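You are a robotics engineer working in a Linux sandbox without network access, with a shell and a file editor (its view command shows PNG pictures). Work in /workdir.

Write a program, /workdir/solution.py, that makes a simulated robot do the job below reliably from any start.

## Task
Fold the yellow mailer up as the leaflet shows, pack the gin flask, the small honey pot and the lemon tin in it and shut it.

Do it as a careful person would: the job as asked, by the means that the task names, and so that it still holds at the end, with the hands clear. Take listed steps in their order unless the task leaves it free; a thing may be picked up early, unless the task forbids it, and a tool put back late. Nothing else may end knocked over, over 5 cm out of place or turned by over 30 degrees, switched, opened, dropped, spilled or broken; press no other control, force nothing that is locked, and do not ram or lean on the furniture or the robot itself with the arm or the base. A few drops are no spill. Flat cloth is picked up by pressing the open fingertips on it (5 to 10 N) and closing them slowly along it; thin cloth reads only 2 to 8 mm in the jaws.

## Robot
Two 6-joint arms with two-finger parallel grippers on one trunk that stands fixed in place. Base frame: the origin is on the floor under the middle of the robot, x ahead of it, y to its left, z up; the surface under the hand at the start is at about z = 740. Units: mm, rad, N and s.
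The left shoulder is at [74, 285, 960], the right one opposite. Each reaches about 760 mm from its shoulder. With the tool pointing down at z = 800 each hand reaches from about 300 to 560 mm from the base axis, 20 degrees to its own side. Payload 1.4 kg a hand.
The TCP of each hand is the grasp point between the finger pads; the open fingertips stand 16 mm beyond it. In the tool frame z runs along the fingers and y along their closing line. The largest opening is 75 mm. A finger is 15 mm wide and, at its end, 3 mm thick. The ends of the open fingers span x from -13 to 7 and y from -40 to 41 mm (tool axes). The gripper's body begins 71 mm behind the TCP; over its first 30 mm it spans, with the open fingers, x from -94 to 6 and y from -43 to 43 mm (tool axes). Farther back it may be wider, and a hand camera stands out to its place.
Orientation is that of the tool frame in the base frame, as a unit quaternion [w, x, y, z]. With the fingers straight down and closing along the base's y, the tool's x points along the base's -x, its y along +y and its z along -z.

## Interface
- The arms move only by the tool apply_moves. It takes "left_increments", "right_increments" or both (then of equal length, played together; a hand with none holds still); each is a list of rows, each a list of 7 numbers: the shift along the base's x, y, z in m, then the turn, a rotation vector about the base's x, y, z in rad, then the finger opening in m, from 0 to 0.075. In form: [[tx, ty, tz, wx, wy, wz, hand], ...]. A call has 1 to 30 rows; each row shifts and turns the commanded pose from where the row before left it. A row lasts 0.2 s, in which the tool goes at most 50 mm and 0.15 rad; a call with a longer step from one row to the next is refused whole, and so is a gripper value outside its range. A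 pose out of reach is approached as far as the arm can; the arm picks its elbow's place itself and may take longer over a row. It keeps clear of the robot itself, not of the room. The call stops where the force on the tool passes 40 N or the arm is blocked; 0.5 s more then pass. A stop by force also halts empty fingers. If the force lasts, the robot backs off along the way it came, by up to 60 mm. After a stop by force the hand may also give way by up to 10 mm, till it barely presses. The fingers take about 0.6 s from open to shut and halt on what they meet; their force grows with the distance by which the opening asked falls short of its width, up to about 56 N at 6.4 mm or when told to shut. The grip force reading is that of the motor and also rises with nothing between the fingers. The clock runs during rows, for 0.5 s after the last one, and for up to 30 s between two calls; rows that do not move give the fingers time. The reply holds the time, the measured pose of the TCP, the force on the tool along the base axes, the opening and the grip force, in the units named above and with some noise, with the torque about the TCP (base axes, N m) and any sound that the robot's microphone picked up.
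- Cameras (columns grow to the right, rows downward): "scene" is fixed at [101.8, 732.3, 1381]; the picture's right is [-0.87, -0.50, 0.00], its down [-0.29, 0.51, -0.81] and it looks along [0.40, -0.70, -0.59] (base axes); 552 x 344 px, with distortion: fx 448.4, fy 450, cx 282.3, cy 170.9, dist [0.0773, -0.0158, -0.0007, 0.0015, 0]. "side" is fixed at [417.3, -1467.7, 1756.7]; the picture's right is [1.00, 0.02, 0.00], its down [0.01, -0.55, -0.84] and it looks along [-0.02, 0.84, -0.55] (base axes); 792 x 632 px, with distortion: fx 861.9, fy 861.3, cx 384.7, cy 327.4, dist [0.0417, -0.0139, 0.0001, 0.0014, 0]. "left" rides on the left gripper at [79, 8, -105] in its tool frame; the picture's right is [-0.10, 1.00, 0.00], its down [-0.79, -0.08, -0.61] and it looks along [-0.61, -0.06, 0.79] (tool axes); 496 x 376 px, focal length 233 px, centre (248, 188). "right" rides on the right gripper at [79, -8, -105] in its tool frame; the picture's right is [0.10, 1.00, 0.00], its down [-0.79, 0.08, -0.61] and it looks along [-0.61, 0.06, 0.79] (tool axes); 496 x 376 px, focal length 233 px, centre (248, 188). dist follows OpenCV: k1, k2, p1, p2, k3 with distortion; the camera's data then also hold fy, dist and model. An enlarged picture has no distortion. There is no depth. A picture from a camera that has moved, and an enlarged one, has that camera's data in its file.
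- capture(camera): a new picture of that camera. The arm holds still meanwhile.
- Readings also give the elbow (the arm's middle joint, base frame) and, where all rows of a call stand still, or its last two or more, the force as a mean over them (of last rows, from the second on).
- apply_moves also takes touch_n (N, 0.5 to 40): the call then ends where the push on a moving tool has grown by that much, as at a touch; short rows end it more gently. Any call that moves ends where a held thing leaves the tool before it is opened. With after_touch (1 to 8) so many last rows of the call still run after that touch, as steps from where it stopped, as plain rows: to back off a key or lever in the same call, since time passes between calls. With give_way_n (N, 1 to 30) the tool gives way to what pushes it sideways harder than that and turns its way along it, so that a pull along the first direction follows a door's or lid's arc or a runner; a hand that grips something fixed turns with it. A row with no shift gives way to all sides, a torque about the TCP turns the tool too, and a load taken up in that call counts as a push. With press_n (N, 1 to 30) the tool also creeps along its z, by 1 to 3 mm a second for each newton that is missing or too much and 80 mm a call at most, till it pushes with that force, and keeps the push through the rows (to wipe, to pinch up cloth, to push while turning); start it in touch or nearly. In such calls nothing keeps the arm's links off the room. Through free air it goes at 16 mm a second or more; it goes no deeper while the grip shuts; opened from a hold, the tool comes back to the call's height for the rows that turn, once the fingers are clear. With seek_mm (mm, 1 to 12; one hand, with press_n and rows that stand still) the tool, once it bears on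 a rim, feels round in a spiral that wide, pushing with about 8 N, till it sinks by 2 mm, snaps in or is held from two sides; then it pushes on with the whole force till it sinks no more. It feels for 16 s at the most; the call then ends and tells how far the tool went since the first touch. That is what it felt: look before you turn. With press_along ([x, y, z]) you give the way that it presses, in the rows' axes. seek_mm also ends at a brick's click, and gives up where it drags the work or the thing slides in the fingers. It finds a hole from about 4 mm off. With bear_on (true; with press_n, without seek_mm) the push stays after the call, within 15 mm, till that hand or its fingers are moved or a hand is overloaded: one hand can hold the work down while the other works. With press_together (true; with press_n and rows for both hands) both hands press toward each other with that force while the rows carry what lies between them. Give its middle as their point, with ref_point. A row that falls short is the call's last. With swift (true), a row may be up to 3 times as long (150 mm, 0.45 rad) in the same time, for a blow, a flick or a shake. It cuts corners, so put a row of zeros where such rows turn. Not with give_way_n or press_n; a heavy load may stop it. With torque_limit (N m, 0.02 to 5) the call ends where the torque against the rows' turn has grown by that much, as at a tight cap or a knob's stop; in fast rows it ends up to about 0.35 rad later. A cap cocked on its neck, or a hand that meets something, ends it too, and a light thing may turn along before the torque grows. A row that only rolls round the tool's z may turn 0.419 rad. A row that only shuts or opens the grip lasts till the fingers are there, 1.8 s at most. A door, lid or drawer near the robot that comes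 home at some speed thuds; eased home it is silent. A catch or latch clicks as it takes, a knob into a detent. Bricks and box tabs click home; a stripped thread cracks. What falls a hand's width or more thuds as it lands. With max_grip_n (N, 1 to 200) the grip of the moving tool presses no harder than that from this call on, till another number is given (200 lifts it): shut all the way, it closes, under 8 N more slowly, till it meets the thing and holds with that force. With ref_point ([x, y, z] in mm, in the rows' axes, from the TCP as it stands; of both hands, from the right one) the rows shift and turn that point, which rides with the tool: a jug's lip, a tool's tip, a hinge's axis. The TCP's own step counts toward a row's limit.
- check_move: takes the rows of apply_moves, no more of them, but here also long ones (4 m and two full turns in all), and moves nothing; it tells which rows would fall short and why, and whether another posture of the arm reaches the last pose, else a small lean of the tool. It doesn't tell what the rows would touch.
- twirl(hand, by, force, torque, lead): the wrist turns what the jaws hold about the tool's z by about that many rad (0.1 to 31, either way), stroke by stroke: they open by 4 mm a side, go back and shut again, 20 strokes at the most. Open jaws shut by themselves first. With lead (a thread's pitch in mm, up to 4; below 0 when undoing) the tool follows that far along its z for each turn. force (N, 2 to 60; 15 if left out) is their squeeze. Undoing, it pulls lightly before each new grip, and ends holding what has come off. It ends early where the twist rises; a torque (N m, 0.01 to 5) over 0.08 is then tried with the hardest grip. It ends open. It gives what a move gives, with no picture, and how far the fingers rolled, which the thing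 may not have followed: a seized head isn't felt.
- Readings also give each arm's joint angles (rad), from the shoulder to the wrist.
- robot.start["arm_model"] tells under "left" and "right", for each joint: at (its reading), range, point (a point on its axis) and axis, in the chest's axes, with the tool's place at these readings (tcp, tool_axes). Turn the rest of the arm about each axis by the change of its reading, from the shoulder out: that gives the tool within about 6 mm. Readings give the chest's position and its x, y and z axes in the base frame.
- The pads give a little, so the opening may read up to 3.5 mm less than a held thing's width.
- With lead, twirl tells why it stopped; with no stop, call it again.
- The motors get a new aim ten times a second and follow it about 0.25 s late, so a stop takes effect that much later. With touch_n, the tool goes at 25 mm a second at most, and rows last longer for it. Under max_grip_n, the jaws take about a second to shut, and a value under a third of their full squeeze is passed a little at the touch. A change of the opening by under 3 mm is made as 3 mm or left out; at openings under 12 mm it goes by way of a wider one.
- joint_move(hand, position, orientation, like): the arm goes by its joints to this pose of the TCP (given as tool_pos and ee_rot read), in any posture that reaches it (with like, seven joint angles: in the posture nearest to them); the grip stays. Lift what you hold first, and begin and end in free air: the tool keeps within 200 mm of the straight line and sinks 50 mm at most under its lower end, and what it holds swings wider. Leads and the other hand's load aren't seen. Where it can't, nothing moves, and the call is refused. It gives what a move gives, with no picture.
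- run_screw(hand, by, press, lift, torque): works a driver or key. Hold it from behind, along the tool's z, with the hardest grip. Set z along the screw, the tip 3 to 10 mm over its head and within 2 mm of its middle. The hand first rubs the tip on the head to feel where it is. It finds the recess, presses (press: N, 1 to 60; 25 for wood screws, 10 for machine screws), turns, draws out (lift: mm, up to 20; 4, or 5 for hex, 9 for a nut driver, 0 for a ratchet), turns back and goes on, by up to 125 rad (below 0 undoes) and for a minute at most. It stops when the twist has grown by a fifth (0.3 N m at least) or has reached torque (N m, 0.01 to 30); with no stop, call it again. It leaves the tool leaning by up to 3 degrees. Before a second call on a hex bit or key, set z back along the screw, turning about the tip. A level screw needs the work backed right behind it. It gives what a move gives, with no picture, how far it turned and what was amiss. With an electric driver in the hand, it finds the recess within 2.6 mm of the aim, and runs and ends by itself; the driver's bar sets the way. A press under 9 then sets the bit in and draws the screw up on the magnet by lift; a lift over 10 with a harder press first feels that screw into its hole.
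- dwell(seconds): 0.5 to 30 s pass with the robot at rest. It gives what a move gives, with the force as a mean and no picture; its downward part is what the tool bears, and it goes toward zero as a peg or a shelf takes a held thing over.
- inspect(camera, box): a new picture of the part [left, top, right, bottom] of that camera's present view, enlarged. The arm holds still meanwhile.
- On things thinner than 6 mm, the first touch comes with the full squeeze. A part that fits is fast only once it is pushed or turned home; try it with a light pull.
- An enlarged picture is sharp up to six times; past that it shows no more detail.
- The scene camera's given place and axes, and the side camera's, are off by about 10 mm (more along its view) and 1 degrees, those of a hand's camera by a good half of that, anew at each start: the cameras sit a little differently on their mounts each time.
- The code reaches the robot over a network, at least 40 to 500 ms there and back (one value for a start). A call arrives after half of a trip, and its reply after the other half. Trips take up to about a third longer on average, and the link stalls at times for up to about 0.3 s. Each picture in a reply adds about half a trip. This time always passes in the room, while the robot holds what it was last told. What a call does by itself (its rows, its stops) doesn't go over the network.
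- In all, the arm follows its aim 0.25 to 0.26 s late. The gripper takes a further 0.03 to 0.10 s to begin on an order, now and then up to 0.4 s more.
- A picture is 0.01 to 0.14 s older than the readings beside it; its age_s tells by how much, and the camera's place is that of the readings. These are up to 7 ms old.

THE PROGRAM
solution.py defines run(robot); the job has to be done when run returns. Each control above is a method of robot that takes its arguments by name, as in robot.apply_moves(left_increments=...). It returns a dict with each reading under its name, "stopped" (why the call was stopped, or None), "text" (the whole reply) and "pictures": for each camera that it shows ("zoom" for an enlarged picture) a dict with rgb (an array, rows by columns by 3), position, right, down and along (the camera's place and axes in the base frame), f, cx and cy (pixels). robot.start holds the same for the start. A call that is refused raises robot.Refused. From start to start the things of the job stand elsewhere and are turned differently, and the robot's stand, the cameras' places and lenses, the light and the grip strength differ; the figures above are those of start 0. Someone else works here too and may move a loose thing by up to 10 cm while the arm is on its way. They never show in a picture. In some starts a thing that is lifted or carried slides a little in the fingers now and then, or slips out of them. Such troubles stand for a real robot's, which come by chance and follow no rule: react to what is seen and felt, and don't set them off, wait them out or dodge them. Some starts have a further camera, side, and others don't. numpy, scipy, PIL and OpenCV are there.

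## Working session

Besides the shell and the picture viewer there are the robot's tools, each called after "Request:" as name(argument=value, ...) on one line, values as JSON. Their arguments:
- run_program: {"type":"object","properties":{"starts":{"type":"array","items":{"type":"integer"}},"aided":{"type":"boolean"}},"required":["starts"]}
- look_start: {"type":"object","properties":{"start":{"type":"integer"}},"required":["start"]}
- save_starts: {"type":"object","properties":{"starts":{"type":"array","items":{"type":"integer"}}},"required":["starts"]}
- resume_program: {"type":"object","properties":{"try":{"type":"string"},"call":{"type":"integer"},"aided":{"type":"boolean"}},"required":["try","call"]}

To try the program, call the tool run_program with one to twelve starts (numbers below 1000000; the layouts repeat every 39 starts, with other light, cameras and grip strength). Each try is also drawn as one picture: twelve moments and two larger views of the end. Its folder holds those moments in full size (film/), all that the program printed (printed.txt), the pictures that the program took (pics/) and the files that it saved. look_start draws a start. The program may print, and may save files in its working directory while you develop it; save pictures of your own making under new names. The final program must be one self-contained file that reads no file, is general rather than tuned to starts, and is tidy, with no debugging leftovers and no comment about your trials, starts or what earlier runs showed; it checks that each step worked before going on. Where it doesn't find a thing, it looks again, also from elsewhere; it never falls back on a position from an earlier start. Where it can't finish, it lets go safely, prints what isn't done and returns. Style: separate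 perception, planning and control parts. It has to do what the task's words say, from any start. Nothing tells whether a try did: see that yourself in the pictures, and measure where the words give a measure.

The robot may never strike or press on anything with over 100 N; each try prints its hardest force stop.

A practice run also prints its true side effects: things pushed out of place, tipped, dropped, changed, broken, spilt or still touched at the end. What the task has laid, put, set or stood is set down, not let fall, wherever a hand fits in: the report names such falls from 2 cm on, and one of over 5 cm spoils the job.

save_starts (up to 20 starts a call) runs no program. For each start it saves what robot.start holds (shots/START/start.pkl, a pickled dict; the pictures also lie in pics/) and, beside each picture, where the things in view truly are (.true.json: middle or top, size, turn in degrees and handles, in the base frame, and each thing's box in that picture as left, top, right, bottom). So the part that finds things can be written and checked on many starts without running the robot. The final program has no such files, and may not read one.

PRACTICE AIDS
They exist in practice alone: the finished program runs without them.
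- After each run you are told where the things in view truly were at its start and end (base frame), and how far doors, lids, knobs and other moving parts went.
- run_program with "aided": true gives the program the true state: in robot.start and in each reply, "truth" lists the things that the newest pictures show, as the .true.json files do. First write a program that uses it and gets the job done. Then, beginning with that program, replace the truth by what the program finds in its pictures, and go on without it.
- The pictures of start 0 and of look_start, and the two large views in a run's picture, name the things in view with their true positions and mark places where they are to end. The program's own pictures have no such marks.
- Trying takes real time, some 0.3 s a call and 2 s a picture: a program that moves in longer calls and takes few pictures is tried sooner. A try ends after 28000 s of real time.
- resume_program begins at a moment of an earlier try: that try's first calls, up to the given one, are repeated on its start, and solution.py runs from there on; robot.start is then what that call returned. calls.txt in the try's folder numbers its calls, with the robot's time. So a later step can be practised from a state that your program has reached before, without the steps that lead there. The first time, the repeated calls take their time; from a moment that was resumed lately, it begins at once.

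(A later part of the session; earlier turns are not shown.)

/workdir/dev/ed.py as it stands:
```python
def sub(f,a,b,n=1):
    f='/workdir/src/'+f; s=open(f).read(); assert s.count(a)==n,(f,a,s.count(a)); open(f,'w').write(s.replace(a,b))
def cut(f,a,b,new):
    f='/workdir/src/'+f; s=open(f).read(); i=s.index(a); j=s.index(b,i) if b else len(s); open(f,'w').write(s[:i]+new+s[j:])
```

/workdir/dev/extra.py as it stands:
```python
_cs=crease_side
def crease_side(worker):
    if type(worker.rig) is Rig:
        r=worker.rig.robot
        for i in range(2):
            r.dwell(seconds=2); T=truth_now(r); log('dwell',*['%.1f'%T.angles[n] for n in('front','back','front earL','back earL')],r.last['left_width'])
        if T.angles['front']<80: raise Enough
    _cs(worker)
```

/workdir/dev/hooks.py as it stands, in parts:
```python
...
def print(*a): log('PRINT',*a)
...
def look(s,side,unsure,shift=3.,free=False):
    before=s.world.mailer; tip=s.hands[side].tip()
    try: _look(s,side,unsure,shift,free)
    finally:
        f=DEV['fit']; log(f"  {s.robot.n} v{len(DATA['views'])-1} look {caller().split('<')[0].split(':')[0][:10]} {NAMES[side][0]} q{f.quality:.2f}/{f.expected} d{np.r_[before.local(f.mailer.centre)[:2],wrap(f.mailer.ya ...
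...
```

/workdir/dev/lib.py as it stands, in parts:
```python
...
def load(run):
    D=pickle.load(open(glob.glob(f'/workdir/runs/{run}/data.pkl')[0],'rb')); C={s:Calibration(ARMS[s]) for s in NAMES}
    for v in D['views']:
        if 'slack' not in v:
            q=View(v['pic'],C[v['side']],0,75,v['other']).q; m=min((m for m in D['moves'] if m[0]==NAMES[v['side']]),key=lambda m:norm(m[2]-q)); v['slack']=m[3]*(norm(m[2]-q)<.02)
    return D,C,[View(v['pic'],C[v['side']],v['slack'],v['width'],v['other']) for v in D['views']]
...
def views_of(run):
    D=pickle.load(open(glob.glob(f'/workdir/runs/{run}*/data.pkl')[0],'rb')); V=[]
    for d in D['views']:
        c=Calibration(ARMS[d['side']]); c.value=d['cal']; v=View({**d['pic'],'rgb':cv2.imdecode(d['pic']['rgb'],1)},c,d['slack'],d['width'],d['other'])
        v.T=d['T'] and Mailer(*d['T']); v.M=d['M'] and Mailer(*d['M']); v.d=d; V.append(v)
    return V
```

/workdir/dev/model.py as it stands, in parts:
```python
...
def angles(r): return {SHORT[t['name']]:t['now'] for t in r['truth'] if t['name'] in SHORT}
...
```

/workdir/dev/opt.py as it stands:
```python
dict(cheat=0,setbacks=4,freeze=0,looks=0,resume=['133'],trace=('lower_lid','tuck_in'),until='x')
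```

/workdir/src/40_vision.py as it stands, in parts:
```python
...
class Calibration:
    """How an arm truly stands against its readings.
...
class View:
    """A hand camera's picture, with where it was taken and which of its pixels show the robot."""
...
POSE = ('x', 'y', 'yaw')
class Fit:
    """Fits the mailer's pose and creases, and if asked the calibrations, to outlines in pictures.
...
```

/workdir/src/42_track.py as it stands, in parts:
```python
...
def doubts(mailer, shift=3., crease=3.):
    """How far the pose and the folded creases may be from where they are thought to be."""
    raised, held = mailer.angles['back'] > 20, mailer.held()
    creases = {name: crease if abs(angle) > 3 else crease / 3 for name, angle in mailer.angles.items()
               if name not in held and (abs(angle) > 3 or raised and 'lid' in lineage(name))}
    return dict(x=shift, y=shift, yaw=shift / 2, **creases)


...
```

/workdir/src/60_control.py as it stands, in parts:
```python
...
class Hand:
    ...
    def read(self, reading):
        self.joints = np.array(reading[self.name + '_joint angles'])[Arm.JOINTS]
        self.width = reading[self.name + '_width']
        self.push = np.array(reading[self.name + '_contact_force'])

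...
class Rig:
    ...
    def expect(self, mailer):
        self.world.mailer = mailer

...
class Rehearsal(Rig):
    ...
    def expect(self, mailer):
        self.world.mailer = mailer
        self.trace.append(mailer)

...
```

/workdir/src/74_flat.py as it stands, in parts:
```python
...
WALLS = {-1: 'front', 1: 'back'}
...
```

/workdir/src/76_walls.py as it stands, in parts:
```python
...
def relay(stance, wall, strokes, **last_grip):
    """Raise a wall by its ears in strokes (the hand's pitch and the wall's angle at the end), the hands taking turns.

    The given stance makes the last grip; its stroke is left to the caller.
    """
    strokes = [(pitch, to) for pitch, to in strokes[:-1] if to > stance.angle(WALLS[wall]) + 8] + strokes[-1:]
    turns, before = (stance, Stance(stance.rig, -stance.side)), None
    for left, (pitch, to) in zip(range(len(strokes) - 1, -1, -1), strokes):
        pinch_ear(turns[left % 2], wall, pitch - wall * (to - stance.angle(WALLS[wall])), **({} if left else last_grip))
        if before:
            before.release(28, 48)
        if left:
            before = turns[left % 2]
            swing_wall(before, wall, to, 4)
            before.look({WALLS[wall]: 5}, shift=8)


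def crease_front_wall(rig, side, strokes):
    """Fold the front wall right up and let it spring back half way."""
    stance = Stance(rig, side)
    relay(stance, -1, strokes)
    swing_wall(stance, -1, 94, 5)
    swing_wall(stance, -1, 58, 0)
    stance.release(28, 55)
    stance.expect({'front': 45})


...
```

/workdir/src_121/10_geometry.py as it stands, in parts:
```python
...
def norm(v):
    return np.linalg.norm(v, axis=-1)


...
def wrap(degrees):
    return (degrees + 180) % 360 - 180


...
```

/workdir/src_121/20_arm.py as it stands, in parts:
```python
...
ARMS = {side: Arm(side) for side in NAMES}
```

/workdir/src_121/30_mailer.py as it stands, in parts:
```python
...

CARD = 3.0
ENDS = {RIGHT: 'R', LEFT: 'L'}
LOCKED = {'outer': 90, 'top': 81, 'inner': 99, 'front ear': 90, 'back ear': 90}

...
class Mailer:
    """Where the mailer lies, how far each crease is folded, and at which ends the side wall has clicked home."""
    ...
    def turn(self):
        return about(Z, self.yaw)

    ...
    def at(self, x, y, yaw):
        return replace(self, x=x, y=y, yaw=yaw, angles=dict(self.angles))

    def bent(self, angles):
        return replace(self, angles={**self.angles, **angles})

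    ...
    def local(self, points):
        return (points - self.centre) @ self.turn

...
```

View /workdir/runs/136_start103/film.png

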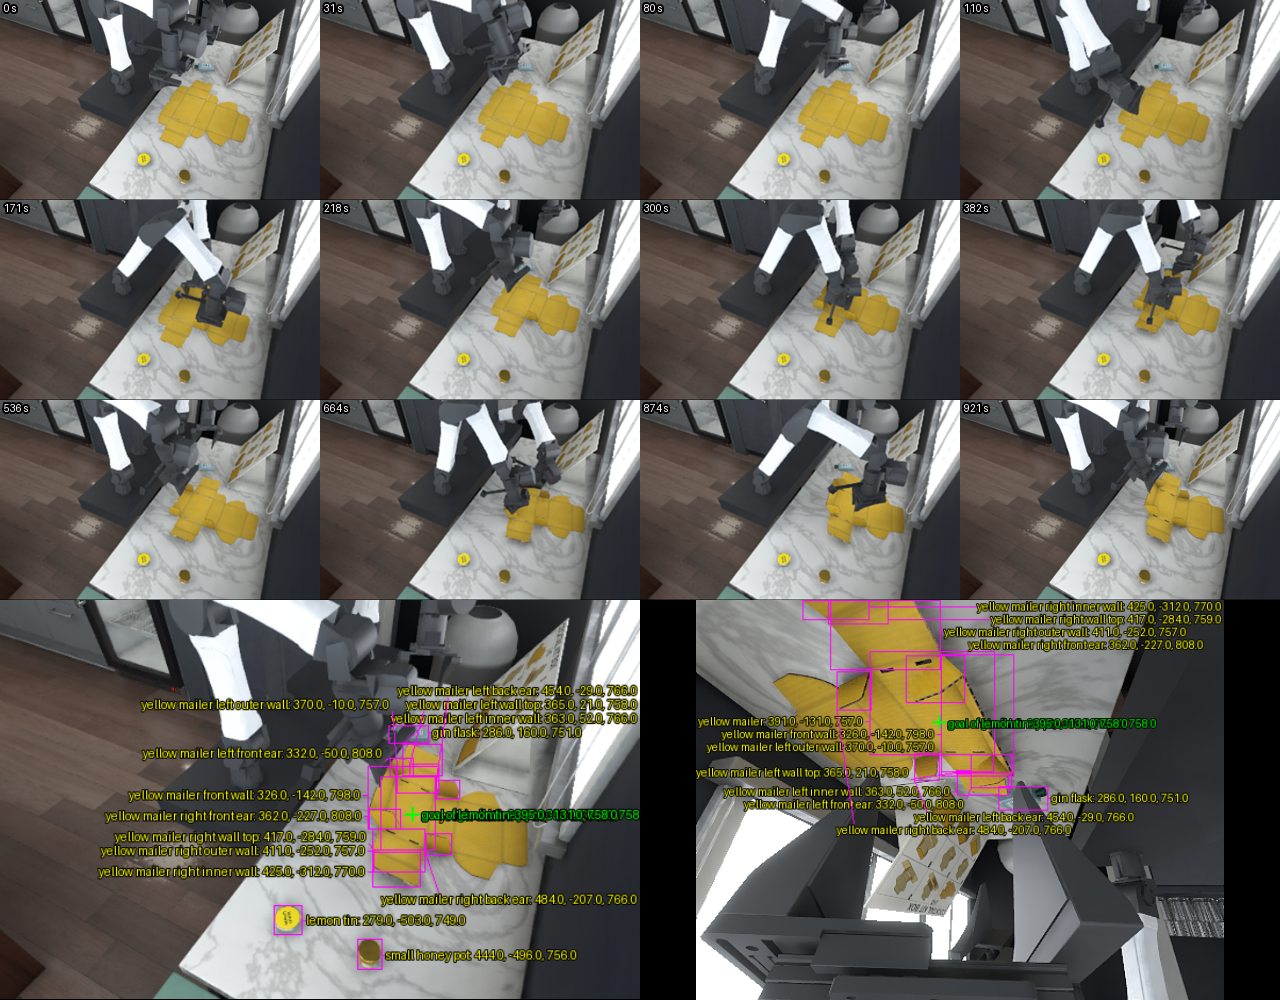

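```bash
cd /workdir && cat src/40_vision.py | sed -n 150,382p; cat src/42_track.py; cat dev/show.py
```

```text
        """How far along each normal the yellow card (or a dark finger) ends; nan where it doesn't."""
        offsets = np.arange(-np.ceil(reach.max()) - 3, np.ceil(reach.max()) + 3.1, 0.5)
        line = pixels[:, None] + offsets[:, None] * normals[:, None]
        if finger:
            light = sample(self.light, line)
            inside, outside = light[:, :-12], light[:, 12:]
            strength = (light[:, 8:-4] - light[:, 4:-8]) / 60 * ((outside > 1.35 * inside + 10) & (inside < 110))
        else:
            tint, yellow, seen = (sample(image, line) for image in (self.tint, self.yellow, self.seen))
            valid = (yellow[:, :-12] > 0.33) & (yellow[:, 12:] < 0.27) & (seen[:, :-12] + seen[:, 12:] > 1.9)
            strength = (tint[:, 4:-8] - tint[:, 8:-4]) / np.maximum(tint[:, :-12], 12) * valid
        offsets = offsets[6:-6]
        ratio = offsets / reach[:, None]
        best = np.argmax(np.minimum(strength, 1.2) * np.exp(-0.4 * ratio ** 2) * (np.abs(ratio) <= 1), 1)
        best = np.clip(best, 1, len(offsets) - 2)
        before, peak, after = (strength[np.arange(len(best)), best + k] for k in (-1, 0, 1))
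        fine = np.clip(0.5 * (before - after) / np.minimum(before - 2 * peak + after, -1e-6), -1, 1)
        return np.where((peak > 0.22) & (np.abs(offsets[best]) <= reach), offsets[best] + 0.5 * fine, np.nan)


# ======================================================================================
# Perception: fitting the mailer to pictures
# ======================================================================================

def panel_samples():
    """Points along the outlines of all panels: panel number, place, tangent, outward direction."""
    rows = []
    for number, (_, _, _, outline) in enumerate(PANELS.values()):
        sense = np.sign(cv2.contourArea(outline[:, :2].astype('f4'), True))
        for a, b in zip(outline, np.roll(outline, -1, 0)):
            length, tangent = norm(b - a), unit(b - a)
            if length > 6:
                for s in np.linspace(2.5, length - 2.5, max(1, int(length / 5))):
                    rows.append([number, *(a + s * tangent), *tangent, *(sense * np.cross(tangent, Z))])
    rows = np.array(rows)
    return rows[:, 0].astype(int), rows[:, 1:4], rows[:, 4:7], rows[:, 7:]


def finger_samples(width):
    """Points along the outlines of the fingers as their camera sees them, in the hand's frame."""
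    depths, steps = np.arange(2, 45, 1.5), np.arange(1, 49, 2.)
    back = np.interp(depths, [1, 8, 15, 22, 30, 38, 46], [2.4, 3.6, 4.9, 6, 8.3, 11.8, 15.2])
    slope = np.interp(steps, [0, 8, 20, 35, 50], [-6.5, -14.3, -23, -32.6, -42.4])
    lines = []
    for s in (1, -1):
        lines += [(np.column_stack([6 + 0 * depths, s * (width / 2 + back), -depths]), s * Y),
                  (np.column_stack([slope, s * (width / 2 + 0 * steps), -steps]), -s * Y),
                  (np.array([(6, s * (width / 2 + y), 0) for y in (0.9, 1, 1.2, 1.3)]), Z)]
    return (np.vstack([line for line, _ in lines]), np.vstack([unit(np.gradient(line, axis=0)) for line, _ in lines]),
            np.vstack([np.tile(out, (len(line), 1)) for line, out in lines]))


OUTLINE = panel_samples()
POSE = ('x', 'y', 'yaw')


class Fit:
    """Fits the mailer's pose and creases, and if asked the calibrations, to outlines in pictures.

    doubt gives for 'x', 'y', 'yaw' and any crease how far it may be off; the rest stays as it is.
    """
    WOBBLE = vec(0.5, 0.5, 0.5, 0.0016, 0.0016, 0.0016)
    SHRINK = (1, 0.8, 0.6, 0.45, 0.3, 0.2, 0.12, 0.06, 0.03, 0, 0)

    def __init__(self, mailer, doubt, views, learn=False, wobble=1., first=0):
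        self.mailer, self.views, self.names = copy.deepcopy(mailer), views, list(doubt)
        self.kinds = [False] * (mailer is not None) + [True] * learn
        self.learners = list({view.calibration: 0 for view in views}) if learn else []
        priors = [np.diag(vec(*doubt.values()) ** -2)] + [c.information for c in self.learners]
        priors += [np.diag((wobble * self.WOBBLE) ** -2)] * len(views)
        ends = np.cumsum([len(prior) for prior in priors])
        self.slices = [slice(end - len(prior), end) for end, prior in zip(ends, priors)]
        self.prior = np.zeros((ends[-1], ends[-1]))
        for part, prior in zip(self.slices, priors):
            self.prior[part, part] = prior
        self.change = np.zeros(ends[-1])
        for part, view in zip(self.slices[-len(views):], views):
            self.change[part] = view.nudge
        self.covariance = self.vague = np.linalg.inv(self.prior)
        self.found = self.expected = 0
        for shrink in self.SHRINK[first:]:
            self.improve(shrink)
        self.doubt = dict(zip(self.names, np.sqrt(np.diag(self.covariance))))
        self.quality = self.found / max(self.expected, 20)

    def teach(self):
        """Hand a share of the certainty that was gained on to the calibrations, so that they stay able to learn."""
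        for calibration, part in zip(self.learners, self.slices[1:]):
            gained = np.linalg.inv(self.covariance[part, part]) - calibration.information
            calibration.information = calibration.information + 0.15 * gained

    def card_edges(self, view, frames):
        """The mailer's outer outline in a view, and how it moves with each unknown."""
        number, flat, tangents, outward = OUTLINE
        turns, origins = (np.array([frame[k] for frame in frames.values()])[number] for k in (0, 1))
        points, tangents, outward = (np.einsum('nij,nj->ni', turns, v) for v in (flat, tangents, outward))
        points += origins
        points += CARD / 2 * turns[..., 2] * np.sign(((view.place - points) * turns[..., 2]).sum(1))[:, None]
        pixels, normals, gradients = view.edge_frames(points, tangents, outward)
        covered = view.silhouette(self.mailer.outlines(), 3)
        margin = vec(0.6, 2.5, 2.5) + CARD * view.focal / np.maximum(view.depth(points), 30)[:, None] * vec(0.65, 0.7, 1.5)
        clear = sample(covered, 3 * (pixels[:, None] + margin[..., None] * normals[:, None])).max(1) == 0
        keep = clear & (view.depth(points) > 30) & (sample(view.seen, pixels) > 0.9)
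        points, gradients, number = points[keep], gradients[keep], number[keep]
        jacobian = np.zeros((len(points), len(self.change)))
        for column, name in enumerate(self.names):
            if name in ('x', 'y'):
                jacobian[:, column] = gradients[:, POSE.index(name)]
                continue
            if name == 'yaw':
                pivot, axis, moved = self.mailer.centre, Z, 1
            else:
                (turn, origin), (_, point, axis, _) = frames[name], PANELS[name]
                pivot, axis = origin + turn @ point, turn @ axis
                moved = np.array([name in lineage(panel) for panel in PANELS])[number]
            jacobian[:, column] = np.radians(np.cross(points - pivot, gradients) @ axis) * moved
        camera = -np.hstack([gradients, np.cross(points - view.place, gradients)])
        jacobian[:, self.slices[self.views.index(view) - len(self.views)]] = camera
        if self.learners:
            jacobian[:, self.slices[1 + self.learners.index(view.calibration)]] = camera @ view.twists
        return pixels[keep], normals[keep], jacobian, 0.35 + 0.45 * norm(gradients)

    def finger_edges(self, view):
        """The outline of the view's own fingers, which moves only with the camera's seat."""
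        points, tangents, outward = (v @ view.hand.T for v in finger_samples(view.width))
        points = view.place + (points + view.tip + view.nudge[:3] - view.place) @ rotation_of(view.nudge[3:]).T
        pixels, normals, gradients = view.edge_frames(points, tangents, outward)
        jacobian = np.zeros((len(points), len(self.change)))
        end = self.slices[1 + self.learners.index(view.calibration)].stop
        jacobian[:, end - 6:end] = -np.hstack([gradients, np.cross(points - view.place, gradients)]) @ view.twists[:, -6:]
        return pixels, normals, jacobian, np.full(len(points), 0.9)

    def improve(self, shrink):
        frames, rows = self.mailer and self.mailer.frames(), []
        self.found = self.expected = 0
        for view in self.views:
            for finger in self.kinds:
                pixels, normals, jacobian, noise = self.finger_edges(view) if finger else self.card_edges(view, frames)
                if not len(pixels):
                    continue
                spread = np.sqrt(((jacobian @ self.vague) * jacobian).sum(1))
                reach = np.minimum(2.2 * spread, 45) * shrink + 2 + 2 * noise
                offsets = view.steps(pixels, normals, reach, finger)
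                good = np.isfinite(offsets)
                rows.append((jacobian[good], offsets[good], np.maximum(noise, reach / 4)[good]))
                if not finger:
                    self.found += (np.abs(offsets[good]) < 1 + 2 * noise[good]).sum()
                    self.expected += len(pixels)
        if not rows:
            return
        jacobian, offsets, noise = (np.concatenate(part) for part in zip(*rows))
        step = np.zeros(len(self.change))
        for softness in (4, 2, 1.5, 1.5):
            weights = 1 / (1 + ((offsets - jacobian @ step) / (softness * noise)) ** 2) / (3 * noise ** 2)
            self.covariance = np.linalg.inv(jacobian.T @ (jacobian * weights[:, None]) + self.prior)
            step = self.covariance @ (jacobian.T @ (weights * offsets) - self.prior @ self.change)
        self.apply(step)

    def apply(self, step):
        self.change += step
        for name, amount in zip(self.names, step):
            if name in POSE:
                setattr(self.mailer, name, getattr(self.mailer, name) + amount)
            else:
                self.mailer.angles[name] += amount
        for calibration, part in zip(self.learners, self.slices[1:]):
            calibration.value = calibration.value + step[part]
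        for view, part in zip(self.views, self.slices[-len(self.views):]):
            view.nudge = view.nudge + step[part]
            view.aim()


def scores(points, weights, poses, views, blur):
    """For each pose (x, y, yaw) of some points: how well their weights match the yellow in the views."""
    turns = about(Z, poses[:, 2])[:, :2, :2]
    flat = np.einsum('hij,pj->hpi', turns, points[:, :2]) + poses[:, None, :2]
    placed = np.dstack([flat, np.broadcast_to(points[:, 2], flat.shape[:2])]).astype('f4')
    return sum(sample(cv2.GaussianBlur(view.evidence, (0, 0), blur), view.project(placed)) @ weights for view in views)


def best_pose(points, weights, views, middle, span):
    """The pose within middle +- span at which the points match the views best, and its score."""
    random = np.random.default_rng(0)
    count = int(np.clip(np.prod(span / (9, 9, 5)), 150, 5000))
    poses = middle + span * random.uniform(-1, 1, (count, 3))
    spacing = 2 * span / count ** (1 / 3)
    for blur, kept in ((7, 30), (5, 20), (3, 10), (2, 6), (1, 3), (1, 1)):
        score = scores(points, weights, poses, views, blur)
        order = np.argsort(-score)[:kept]
        best, spacing = poses[order], spacing * 0.55
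        poses = np.vstack([best, (best + spacing * random.normal(size=(max(count // 5, 90) // kept, kept, 3))).reshape(-1, 3)])
    return best[0], score[order[0]]


def search_mailer(mailer, views, span):
    """Where, within so many mm and degrees of its last pose, the mailer covers the most yellow."""
    points = mailer.at(0, 0, 0).grid()
    pose, score = best_pose(points, np.full(len(points), 1 / len(points)), views, mailer.pose, vec(*span))
    return mailer.at(*pose), score


def register(view, mailer):
    """Shift one view's camera until it sees the flat blank where it is; tells how well that went."""
    view.nudge = np.zeros(6)
    view.aim()
    seen, _ = search_mailer(mailer, [view], (55, 55, 10))
    turn = about(Z, mailer.yaw - seen.yaw)
    view.nudge = np.r_[mailer.centre + turn @ (view.place - seen.centre) - view.place, vector_of(turn)]
    view.aim()
    fit = Fit(mailer, {}, [view], wobble=24)
    return fit.quality if fit.found > 50 else 0


def calibrate(mailer, views):
    """Calibrate both arms on the flat blank; gives the blank's pose, or None if too few views fit it."""
    Fit(None, {}, views[:4], learn=True)
    for view in views:
        view.aim()
        view.mask()
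    good = [view for view in views if register(view, mailer) > 0.55]
    for strict in (False, True):
        if min(sum(view.calibration.arm is arm for view in good) for arm in ARMS.values()) < 4:
            return None
        fit = Fit(mailer, dict(x=30, y=30, yaw=5), good, learn=True, first=7)
        mailer = fit.mailer
        if not strict:
            good = [view for view in good if norm(view.nudge / Fit.WOBBLE) < 8]
    fit.teach()
    for view in views:
        view.nudge *= view in good
        view.aim()
    return mailer


# ======================================================================================
# Perception: following the mailer as it is folded
# ======================================================================================

def doubts(mailer, shift=3., crease=3.):
    """How far the pose and the folded creases may be from where they are thought to be."""
    raised, held = mailer.angles['back'] > 20, mailer.held()
    creases = {name: crease if abs(angle) > 3 else crease / 3 for name, angle in mailer.angles.items()
               if name not in held and (abs(angle) > 3 or raised and 'lid' in lineage(name))}
    return dict(x=shift, y=shift, yaw=shift / 2, **creases)


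def explained(mailer, options, views):
    """For each set of crease angles, how much yellow (mm2) it explains, less the rest that it would cover."""
    moved = np.array([any(name in lineage(panel) for name in options[0]) for panel in PANELS])
    shapes = [list(itertools.compress(mailer.bent(option).outlines(), moved)) for option in options]
    still = list(itertools.compress(mailer.outlines(), ~moved))
    total = np.zeros(len(options))
    for view in views:
        evidence = view.evidence * (1 - view.silhouette(still)) * (view.depth(mailer.centre) / view.focal) ** 2
        total += [evidence[view.silhouette(shape) > 0].sum() for shape in shapes]
    return total


def rethink(mailer, views):
    """Refold, crease by crease, whatever the views clearly show to stand otherwise."""
    def best(options):
        changes = np.array([max(abs(angle - mailer.angles[name]) for name, angle in option.items()) for option in options])
        cost = np.minimum(15 * changes, 150) + changes * (10 if options[0].keys() & {'front', 'back'} else 2)
        return mailer.bent(options[np.argmax(explained(mailer, options, views) - cost)])

    for name in CREASES:
        if name.startswith('outer') and name not in mailer.held():
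            chain = [name, 'top' + name[-1], 'inner' + name[-1]]
            shapes = [[mailer.angles[link] for link in chain], (0, 0, 0), (0, 16, 0), (45, 45, 0), (50, 48, 58), (15, 25, 60)]
            mailer = best([dict(zip(chain, shape)) for shape in shapes])
        if name == 'lid' and len(mailer.locked) == 2:
            pairs = [(mailer.angles['lid'], mailer.angles['tuck']), *itertools.product(range(0, 91, 10), range(0, 89, 22))]
            mailer = best([{'lid': lid, 'tuck': tuck} for lid, tuck in pairs])
        if name not in mailer.held():
            most = 110 if 'ear' in name or 'wing' in name else 63 if name in ('front', 'back') else 90
            mailer = best([{name: angle} for angle in (mailer.angles[name], *range(0, most + 1, 9))])
    return mailer.bent(mailer.held())


def reconstruct(mailer, views):
    """The mailer's pose and all its creases, from views of the whole of it; gives the fit."""
    fit = Fit(mailer, doubts(mailer, 7, 7), views, wobble=2)
    if fit.quality < 0.55:
        moved, _ = search_mailer(mailer, views, (130, 130, 45))
        fit = max(fit, Fit(moved, doubts(moved, 7, 7), views, wobble=2), key=lambda each: each.found)
    for _ in range(2):
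        refolded = rethink(fit.mailer, views)
        if refolded.angles == fit.mailer.angles:
            break
        fit = Fit(refolded, doubts(refolded, 4, 5), views, wobble=2)
    return fit
# show.py run k i j ... : views with the true (t) or believed (m) outline or none (n)
exec(open('/workdir/dev/lib.py').read())
V=views_of(sys.argv[1]); k=float(sys.argv[2][1:]); I=list(map(int,sys.argv[3:]))
sheet([draw(V[i],{'t':V[i].T,'m':V[i].M,'n':None}[sys.argv[2][0]],k) for i in I],min(len(I),int(1500//(496*k))))
```

```bash
cd /workdir && cat dev/lib.py | head -50; cat src/74_flat.py | sed -n 1,96p; python3 dev/show.py 136_start103 t1.5 72 77
```

```text
import glob,pickle,json,time,sys
exec(''.join(open(f).read() for f in sorted(glob.glob('/workdir/src/*.py'))))
np.set_printoptions(precision=1,suppress=True,linewidth=220)
def start(k): return pickle.load(open(f'/workdir/shots/{k%39}/start.pkl','rb'))
def truths(k):
    T={}
    for f in glob.glob(f'/workdir/shots/{k%39}/pics/*.true.json'): T.update({t['name']:t for t in json.load(open(f))['things']})
    return T
class Fake:
    """perfect robot without pictures"""
    class Refused(Exception): pass
    def __init__(s,k): s.start=start(k); s.r=dict(s.start); s.rows=0
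    def apply_moves(s,**kw):
        for side,h in NAMES.items():
            if h+'_increments' in kw:
                A=ARMS[side]; p,R=A.pose(np.array(s.r[h+'_joint angles'])[A.JOINTS]); p=p-16*R[:,2]
                for r in kw[h+'_increments']: p=p+1000*np.array(r[:3]); R=rotation_of(np.array(r[3:6]))@R; s.rows+=1
                s.r[h+'_joint angles']=np.insert(A.solve(p+16*R[:,2],R)[0],2,0); s.r[h+'_width']=r[6]*1000
        return s.r
    def capture(s,camera): return s.start
exec(open('/workdir/dev/truth.py').read())
def load(run):
    D=pickle.load(open(glob.glob(f'/workdir/runs/{run}/data.pkl')[0],'rb')); C={s:Calibration(ARMS[s]) for s in NAMES}
    for v in D['views']:
        if 'slack' not in v:
            q=View(v['pic'],C[v['side']],0,75,v['other']).q; m=min((m for m in D['moves'] if m[0]==NAMES[v['side']]),key=lambda m:norm(m[2]-q)); v['slack']=m[3]*(norm(m[2]-q)<.02)
    return D,C,[View(v['pic'],C[v['side']],v['slack'],v['width'],v['other']) for v in D['views']]
def calibrated(k):
    D,C,V=load(f'094_start{k}'); m,c,n=pickle.load(open('/workdir/dev/cal094.pkl','rb'))[k]; M=Mailer(*m); T=true_mailer(D['views'][-1]['truth'],True)
    for s in C: C[s].value=c[s]
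    for v,a in zip(V,n): v.nudge=a; v.aim(); v.mask()
    return D,V,M,(lambda p:M.centre+about(Z,M.yaw-T.yaw)@(vec(*p)-T.centre)),M.yaw-T.yaw
def views_of(run):
    D=pickle.load(open(glob.glob(f'/workdir/runs/{run}*/data.pkl')[0],'rb')); V=[]
    for d in D['views']:
        c=Calibration(ARMS[d['side']]); c.value=d['cal']; v=View({**d['pic'],'rgb':cv2.imdecode(d['pic']['rgb'],1)},c,d['slack'],d['width'],d['other'])
        v.T=d['T'] and Mailer(*d['T']); v.M=d['M'] and Mailer(*d['M']); v.d=d; V.append(v)
    return V

# ======================================================================================
# Skills: creasing the flat blank and sliding it
# ======================================================================================

WALLS = {-1: 'front', 1: 'back'}


def press_base(holder, yaw=90, pitch=35, y=5):
    holder.approach(lambda: Goal((45, y, 45), facing(yaw, pitch), 70), shift=5, exact=False)
    holder.move(Goal((45, y, 4)), Goal(force=-20 * Z), step=20)


def lift_off(holder):
    holder.move(Goal(force=NO_FORCE), Goal(holder.now.place + 45 * Z))


def scoop(worker, name, crease, reach, y, pitch, arc, push):
    """Catch a panel's free edge on the pad of the outer finger and raise it along an arc of angles."""
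    turn, at, edge = facing(0, pitch, 12), vec(5 * (pitch > 3), -18, 0), crease + reach
    worker.approach(lambda: Goal((edge + 9, y, 30 + 0.5 * worker.angle(name)), turn, 36, at=at), exact=False)
    start = worker.angle(name)
    if start < 5:
        worker.move(Goal((edge + 6, y, 7), at=at), free=True)
        worker.rig.settle(worker.side)
        worker.rig.require(worker.rig.world.on_counter(worker.hand.goal.place, 15), 'no counter under the finger', Infeasible)
        worker.move(Goal((edge + 6, y, -1), at=at), Goal(force=-6 * Z), Goal((edge, y, -1), at=at, force=(-6, 0, -6)),
                    Goal(force=(-6, 0, -3)), Goal(force=(-6, 0, 0)), step=3)
    else:
        low = max(start - 12, 1)
        worker.move(round_crease(crease, y, low, reach + 12, at=at), round_crease(crease, y, low, reach - 2, at=at), step=6)
    inward = 6 if start < 5 else 2
    worker.move(*[round_crease(crease, y, angle, reach, inward, min(angle / 12, push), at=at)
                  for angle in arc if angle > start - 8 or angle == arc[-1]], step=2)
    return at


def crease_ear(rig, side, end, flip, wall, pitch, brace=()):
    """Fold an ear right over, so that it springs back to stand upright."""
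    worker, holder = Stance(rig, side, end, flip), Stance(rig, -side, -end, flip)
    name, y = WALLS[wall] + ' ear', 78 * wall
    press_base(holder, *brace)
    at = scoop(worker, name, 90, 49, y, pitch, (2, 5, 8, 12, 16, 20, 26, 32, 40, 50, 60), 1.5)
    over = [(66, 44, 3), (75, 39, 0)] + [(angle, 38, 0) for angle in (90, 105, 120, 135, 150, 165, 178)]
    worker.move(*[round_crease(90, y, angle, radius, inward, 2, 1.5, at=at) for angle, radius, inward in over], step=7)
    worker.move(round_crease(90, y, 179, 38, 0, 7, 1.5, at=at), hold=1)
    worker.move(*[round_crease(90, y, angle, 40, 0, max(0, angle - 90) / 45, 1.5, at=at) for angle in range(165, 70, -15)],
                round_crease(90, y, 75, 70, at=at), step=10)
    worker.expect({name: 95})
    lift_off(holder)


def crease_flap(rig, side, pitch):
    """Bend a side flap's inner wall up, so that a finger gets under it later."""
    worker, holder = Stance(rig, side), Stance(rig, -side)
    press_base(holder)
    at = scoop(worker, 'top', 155, 58, 0, pitch, (2, 5, 8, 12, 16, 22, 32, 44, 56, 68, 78), 1.5)
    worker.move(Goal(force=NO_FORCE), round_crease(155, 0, 45, 80, at=at))
    worker.expect({'top': 16})
    lift_off(holder)


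def pinch_ear(stance, wall, pitch, **where):
    name = WALLS[wall]

    def aim():
        return on_ear(wall, stance.angle(name), stance.angle(name + ' ear'), pitch, **where)

    stance.approach(lambda: aim().back(42))
    stance.move(aim(), step=12)
    stance.pinch(0.8, 5.5, 'an ear')
    stance.expect({name + ' ear': 90})


def drag(stance, poses):
    """Slide the mailer, which the hand holds, through these poses."""
    rig, target = stance.rig, poses[-1]
    for _ in range(2):
        grip, goals = stance.now, []
        for pose in poses:
            rig.expect(rig.world.mailer.at(*pose))
            goals.append(stance.outward(grip))
        rig.move({stance.side: [goal.moved(1.5 * Z) for goal in goals[:-1]] + goals[-1:]}, step=14)
        stance.look(shift=8)
        if pose_gap(rig.world.mailer.pose, target) < 9:
            break
        poses = pose_line(rig.world.mailer.pose, target)


def slide_by_ear(rig, side, end, flip, wall, pitch, poses):
    stance = Stance(rig, side, end, flip)
    rest(rig, -side)
    pinch_ear(stance, wall, pitch)
    drag(stance, poses)
    stance.release(28, 50)
```

View /workdir/v/a.png

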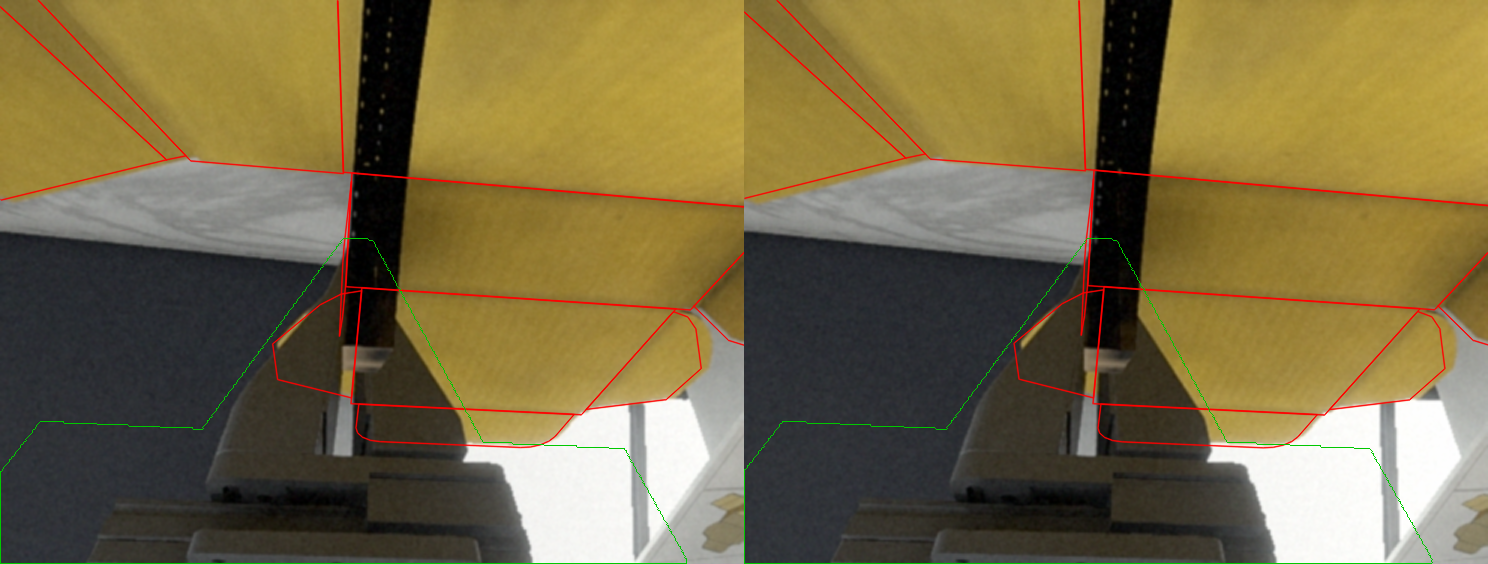

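```bash
cd /workdir && python3 - <<'E'
exec(open('/workdir/dev/ed.py').read())
sub('40_vision.py',"""    doubt gives for 'x', 'y', 'yaw' and any crease how far it may be off; the rest stays as it is.""","""    doubt gives for 'x', 'y' (its own axes), 'yaw' and any crease how far it may be off; the rest stays as it is.""")
sub('40_vision.py',"jacobian[:, column] = gradients[:, POSE.index(name)]","jacobian[:, column] = gradients @ self.mailer.turn[:, POSE.index(name)]")
sub('40_vision.py',"""        for name, amount in zip(self.names, step):
            if name in POSE:
                setattr(self.mailer, name, getattr(self.mailer, name) + amount)
            else:
                self.mailer.angles[name] += amount
""","""        if self.names:
            amounts = dict(zip(self.names, step))
            self.mailer = self.mailer.at(*self.mailer.pose + self.mailer.turn @ [amounts.pop(name) for name in POSE])
            self.mailer = self.mailer.bent({name: self.mailer.angles[name] + amount for name, amount in amounts.items()})
""")
E
grep -n "Fit(" src/*.py | cut -c1-150
cat > /tmp/b.py <<'E'
exec(open('/workdir/dev/lib.py').read())
R=[]
for d in sorted(sum((glob.glob(f'/workdir/runs/{r}_start*') for r in (129,131,136)),[])):
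    D=pickle.load(open(d+'/data.pkl','rb'))
    for i,e in enumerate(D['views']):
        if not e['who'].startswith('relay') or not e['T']: continue
        row=[]
        for dx in (8,3,2):
            c=Calibration(ARMS[e['side']]); c.value=e['cal']; v=View({**e['pic'],'rgb':cv2.imdecode(e['pic']['rgb'],1)},c,e['slack'],e['width'],e['other'])
            T,M=Mailer(*e['T']),Mailer(*e['M']); w='back' if M.angles['back']>10 else 'front'
            f=Fit(M,{**doubts(M,8),w:5,'x':dx},[v]); er=lambda m:np.r_[T.local(m.centre)[:2],wrap(m.yaw-T.yaw),m.angles[w]-T.angles[w]]
            row+=[*er(f.mailer),f.quality*100]
        R.append([w=='back',*er(M),*row])
        if norm(row[:2])>6 or norm(row[5:7])>6: print(d[-12:],i,w,np.round(R[-1][1:]))
R=np.array(R)
for b in (0,1): print(b,(R[:,0]==b).sum(),np.sqrt((R[R[:,0]==b,1:]**2).mean(0)))
E
OMP_NUM_THREADS=1 python3 /tmp/b.py
```

```text
src/40_vision.py:358:    fit = Fit(mailer, {}, [view], wobble=24)
src/40_vision.py:364:    Fit(None, {}, views[:4], learn=True)
src/40_vision.py:372:        fit = Fit(mailer, dict(x=30, y=30, yaw=5), good, learn=True, first=7)
src/42_track.py:49:    fit = Fit(mailer, doubts(mailer, 7, 7), views, wobble=2)
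src/42_track.py:52:        fit = max(fit, Fit(moved, doubts(moved, 7, 7), views, wobble=2), key=lambda each: each.found)
src/42_track.py:57:        fit = Fit(refolded, doubts(refolded, 4, 5), views, wobble=2)
src/60_control.py:244:        fit = Fit(mailer, doubt, [view])
src/60_control.py:248:            fit = Fit(mailer, doubt, [view], learn=True)
/131_start71 64 back [ 2. 10. -0.  4.  6.  6.  3.  6. 71.  6.  6.  2.  6. 77.  5.  6.  2.  6. 72.]
136_start103 72 back [ -5.   2.   0.   0. -27.   5.  -4.  -1.  64.  -4.  -3.   0.  -1.  78.  -4.  -3.   0.  -1.  79.]
136_start103 77 back [ -6.   4.   0.  -0. -27.   6.  -3.  -1.  59.  -1.  -4.   1.  -2.  78.  -3.  -4.   1.  -2.  76.]
136_start103 88 back [ -5.   6.  -0.  -1. -23.   7.  -3.   1.  78.  -5.   1.   0.  -0.  88.  -5.   1.   0.  -0.  86.]
/136_start74 78 back [-3.  0. -0.  0. -8. -1. -1. -1. 92. -8. -1. -1. -1. 92. -7. -1. -1. -1. 90.]
/136_start74 80 back [ -4.   1.  -0.  -0.  -5.  -6.  -1. -10.  78.  -4.  -6.  -1. -10.  78.  -4.  -6.  -1. -10.  78.]
0 43 [ 2.1  1.6  0.3  0.5  1.3  1.   0.3  0.5 94.   1.3  1.   0.3  0.5 93.9  1.3  1.   0.3  0.5 94. ]
1 42 [ 2.6  2.6  0.3  0.7  7.3  3.3  1.1  2.  87.1  2.5  3.   0.8  2.1 88.2  2.5  3.   0.8  2.1 87.9]
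```

```bash
cd /workdir && cat src/70_survey.py; sed -n 120,150p dev/hooks.py
```

```text
# ======================================================================================
# Skills: looking round
# ======================================================================================

def rest(rig, side):
    rig.travel(side, resting(side))


def sweep_counter(rig, yaw=0):
    """Views that together cover the whole counter."""
    views = []
    for side in (LEFT, RIGHT):
        for place, pitch in (((290, 250, 930), -14), ((340, 270, 1000), 26)):
            with contextlib.suppress(Infeasible):
                rig.travel(side, Goal(vec(*place) * [1, -side, 1], tool(side * yaw, pitch), OPEN))
                views.append(rig.view(side))
    return views


def circle_blank(rig, side):
    """Views of the flat blank from postures as unlike each other as can be."""
    arm, views = ARMS[side], []
    places, turns = viewpoints(arm, rig.world.mailer.centre, attitudes(side, 0, 15), (230, 300))
    q, room = arm.solve(places, turns)
    clear = (places + turns @ arm.camera[0])[:, 0] > TRUNK.half[0] - 40
    q = q[(room > 0.12) & clear & (rig.router(side, OPEN).gaps(q) > 30)]
    stops = [rig.hands[side].q]
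    for _ in range(7 * bool(len(q))):
        stops.append(q[norm(q[:, None] - stops).min(1).argmax()])
    del stops[0]
    while stops:
        stop = stops.pop(int(norm(stops - rig.hands[side].q).argmin()))
        with contextlib.suppress(Infeasible):
            rig.travel(side, Goal(*arm.pose(stop), (OPEN, 40)[len(views) % 2]))
            views.append(rig.view(side))
    rest(rig, side)
    return views


def survey(rig):
    """Find the blank, calibrate both arms on it, and find all else on the counter."""
    world = rig.world
    world.fixtures = [leaflet_block(410, -60, 0, 900), Block('unseen', vec(500, 0, TABLE), vec(400, 900, 50))]
    first = [rig.view(side, rig.robot.start['pictures'][name]) for side, name in NAMES.items()]
    for yaw in (0, 20, -20):
        wide, first = first + sweep_counter(rig, yaw), []
        world.mailer, _ = search_mailer(Mailer(400, 0, 0), wide, (220, 260, 180))
        mailer = calibrate(world.mailer, wide + circle_blank(rig, LEFT) + circle_blank(rig, RIGHT))
        if mailer:
            break
    rig.require(mailer, 'the flat mailer was not found')
    for hand in rig.hands.values():
        hand.rebase(OPEN)
    world.mailer, world.counter = mailer, find_counter(wide)
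    leaflet = find_leaflet(mailer, wide) or find_leaflet(mailer, sweep_counter(rig, -20))
    world.fixtures = [Block('wall', vec(world.counter[1] + 100, 0, TABLE), vec(100, 1000, 600))] + [leaflet] * bool(leaflet)
    world.things = find_things(SIZES, wide, world)
    seek_things(rig)


def seek_things(rig):
    """Look all over the counter for the things whose place is not known."""
    world = rig.world
    for yaw in (0, 25, -25):
        if any(name not in world.things for name in world.unpacked()):
            world.things = find_things(world.unpacked(), sweep_counter(rig, yaw), world)


def step_back(rig, side):
    """Bring a hand to its own side of the mailer, where it sees all of it."""
    arm, centre = ARMS[side], rig.world.mailer.centre
    places, turns = viewpoints(arm, centre + 20 * Z, attitudes(side, 62, 25), (400, 440))
    q, room = arm.solve(places, turns)
    aside = (side * (centre[1] - places[:, 1]) > 130) & ((places + turns @ arm.camera[0])[:, 0] > TRUNK.half[0] - 30)
    for k in np.flatnonzero((room > 0.1) & aside & (rig.router(side, OPEN).gaps(q) > 30))[:4]:
        with contextlib.suppress(Infeasible):
            return rig.travel(side, Goal(places[k], turns[k], OPEN))
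    rest(rig, side)


def take_stock(rig):
    """Step back with both hands and see how the mailer and the things stand."""
    world = rig.world
    try:
        step_back(rig, RIGHT)
        step_back(rig, LEFT)
    except Infeasible:
        step_back(rig, LEFT)
        step_back(rig, RIGHT)
    views = [rig.view(side) for side in NAMES]
    for view in views:
        view.discount(world.solids(mailer=False))
    fit = reconstruct(world.mailer, views)
    world.mailer = fit.mailer
    colours = [Colours(view, world) for view in views]
    for name, thing in list(world.things.items()):
        if any(c.misses(thing) for c in colours) and max(c.match(thing)[0] for c in colours) < 0.4:
            del world.things[name]
    seek_things(rig)
    for name, spot in world.slipped.items():
        if name not in world.things and len(world.mailer.locked) == 2 and all(np.abs(spot) < (95, 60)):
            world.packed[name] = spot
    world.slipped = {}

_take_stock=take_stock
def take_stock(rig):
    _take_stock(rig); f=DEV['fit']; log(f" {rig.robot.n} v{len(DATA['views'])-1} STOCK q{f.quality:.2f}",rig.world.mailer.pose.round(),compare(rig),'|',state(rig,None if len(rig.world.mailer.locked)<2 else ('lid','tuck','wR','wL')),inbox(rig)); cheat(rig)
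_let_go=let_go
def let_go(rig):
    DEV['setbacks']=DEV.get('setbacks',0)+1; log('   at',[f'{f.name}:{f.lineno}' for f in traceback.extract_tb(sys.exc_info()[2])][1:5],state(rig))
    if DEV['setbacks']>=OPT.get('setbacks',99) and OPT.get('freeze'): raise Enough
    _let_go(rig)
if OPT.get("extra"): exec(open("/workdir/dev/extra.py").read())
_run=run
def run(robot):
    t=time.process_time(); spy=DEV['spy']=Spy(robot)
    try: _run(spy)
    except Enough: pass
    except Exception: log(traceback.format_exc()[-1500:])
    log('END calls',spy.n,'cpu %.0f'%(time.process_time()-t),'clock',spy.last.get('clock')); pickle.dump(DATA,open('data.pkl','wb'))
```

```bash
cd /workdir && python3 - <<'E'
exec(open('/workdir/dev/ed.py').read())
sub('42_track.py','''    """How far the pose and the folded creases may be from where they are thought to be."""
    raised, held = mailer.angles['back'] > 20, mailer.held()''','''    """How far the pose (by one shift, or one along either axis) and the folded creases may be from what is thought."""
    raised, held, (x, y) = mailer.angles['back'] > 20, mailer.held(), np.broadcast_to(shift, 2)''')
sub('42_track.py',"dict(x=shift, y=shift, yaw=shift / 2, **creases)","dict(x=x, y=y, yaw=max(x, y) / 2, **creases)")
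sub('76_walls.py',"before.look({WALLS[wall]: 5}, shift=8)","before.look({WALLS[wall]: 5}, shift=(3, 8))")
sub('42_track.py','''        fit = Fit(refolded, doubts(refolded, 4, 5), views, wobble=2)
    return fit''','''        fit = Fit(refolded, doubts(refolded, 4, 5), views, wobble=2)
    if not mailer.locked:
        fit.mailer = fit.mailer.bent({wall: SPRUNG for wall in ('front', 'back') if fit.mailer.angles[wall] > SPRUNG + 15})
    return fit''')
sub('30_mailer.py',"""CARD = 3.0
""","""CARD = 3.0
SPRUNG = 46  # where a wall that was folded square comes to rest by itself
""")
sub('76_walls.py',"stance.expect({'front': 45})","stance.expect({'front': SPRUNG})")
E
./build.sh final; OMP_NUM_THREADS=1 timeout 500 python3 - <<'E'
exec(open('/workdir/dev/lib.py').read())
V=views_of('136_start75')
t=time.time()
for i in (30,60,100,130):
    v=V[i]; f=Fit(v.M,doubts(v.M,3),[v]); print(round(f.quality,2),f.mailer.pose-v.T.pose)
E
sed -n 1,150p src/40_vision.py | head -5
```

```text
0.97 [-1.4 -2.5 -0.1]
0.93 [  1.5  -1.1 359.7]
0.99 [ -3.   -5.2 360. ]
0.91 [ -1.8  -6.7 360.1]

# ======================================================================================
# Perception: cameras and their calibration
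# ======================================================================================
```

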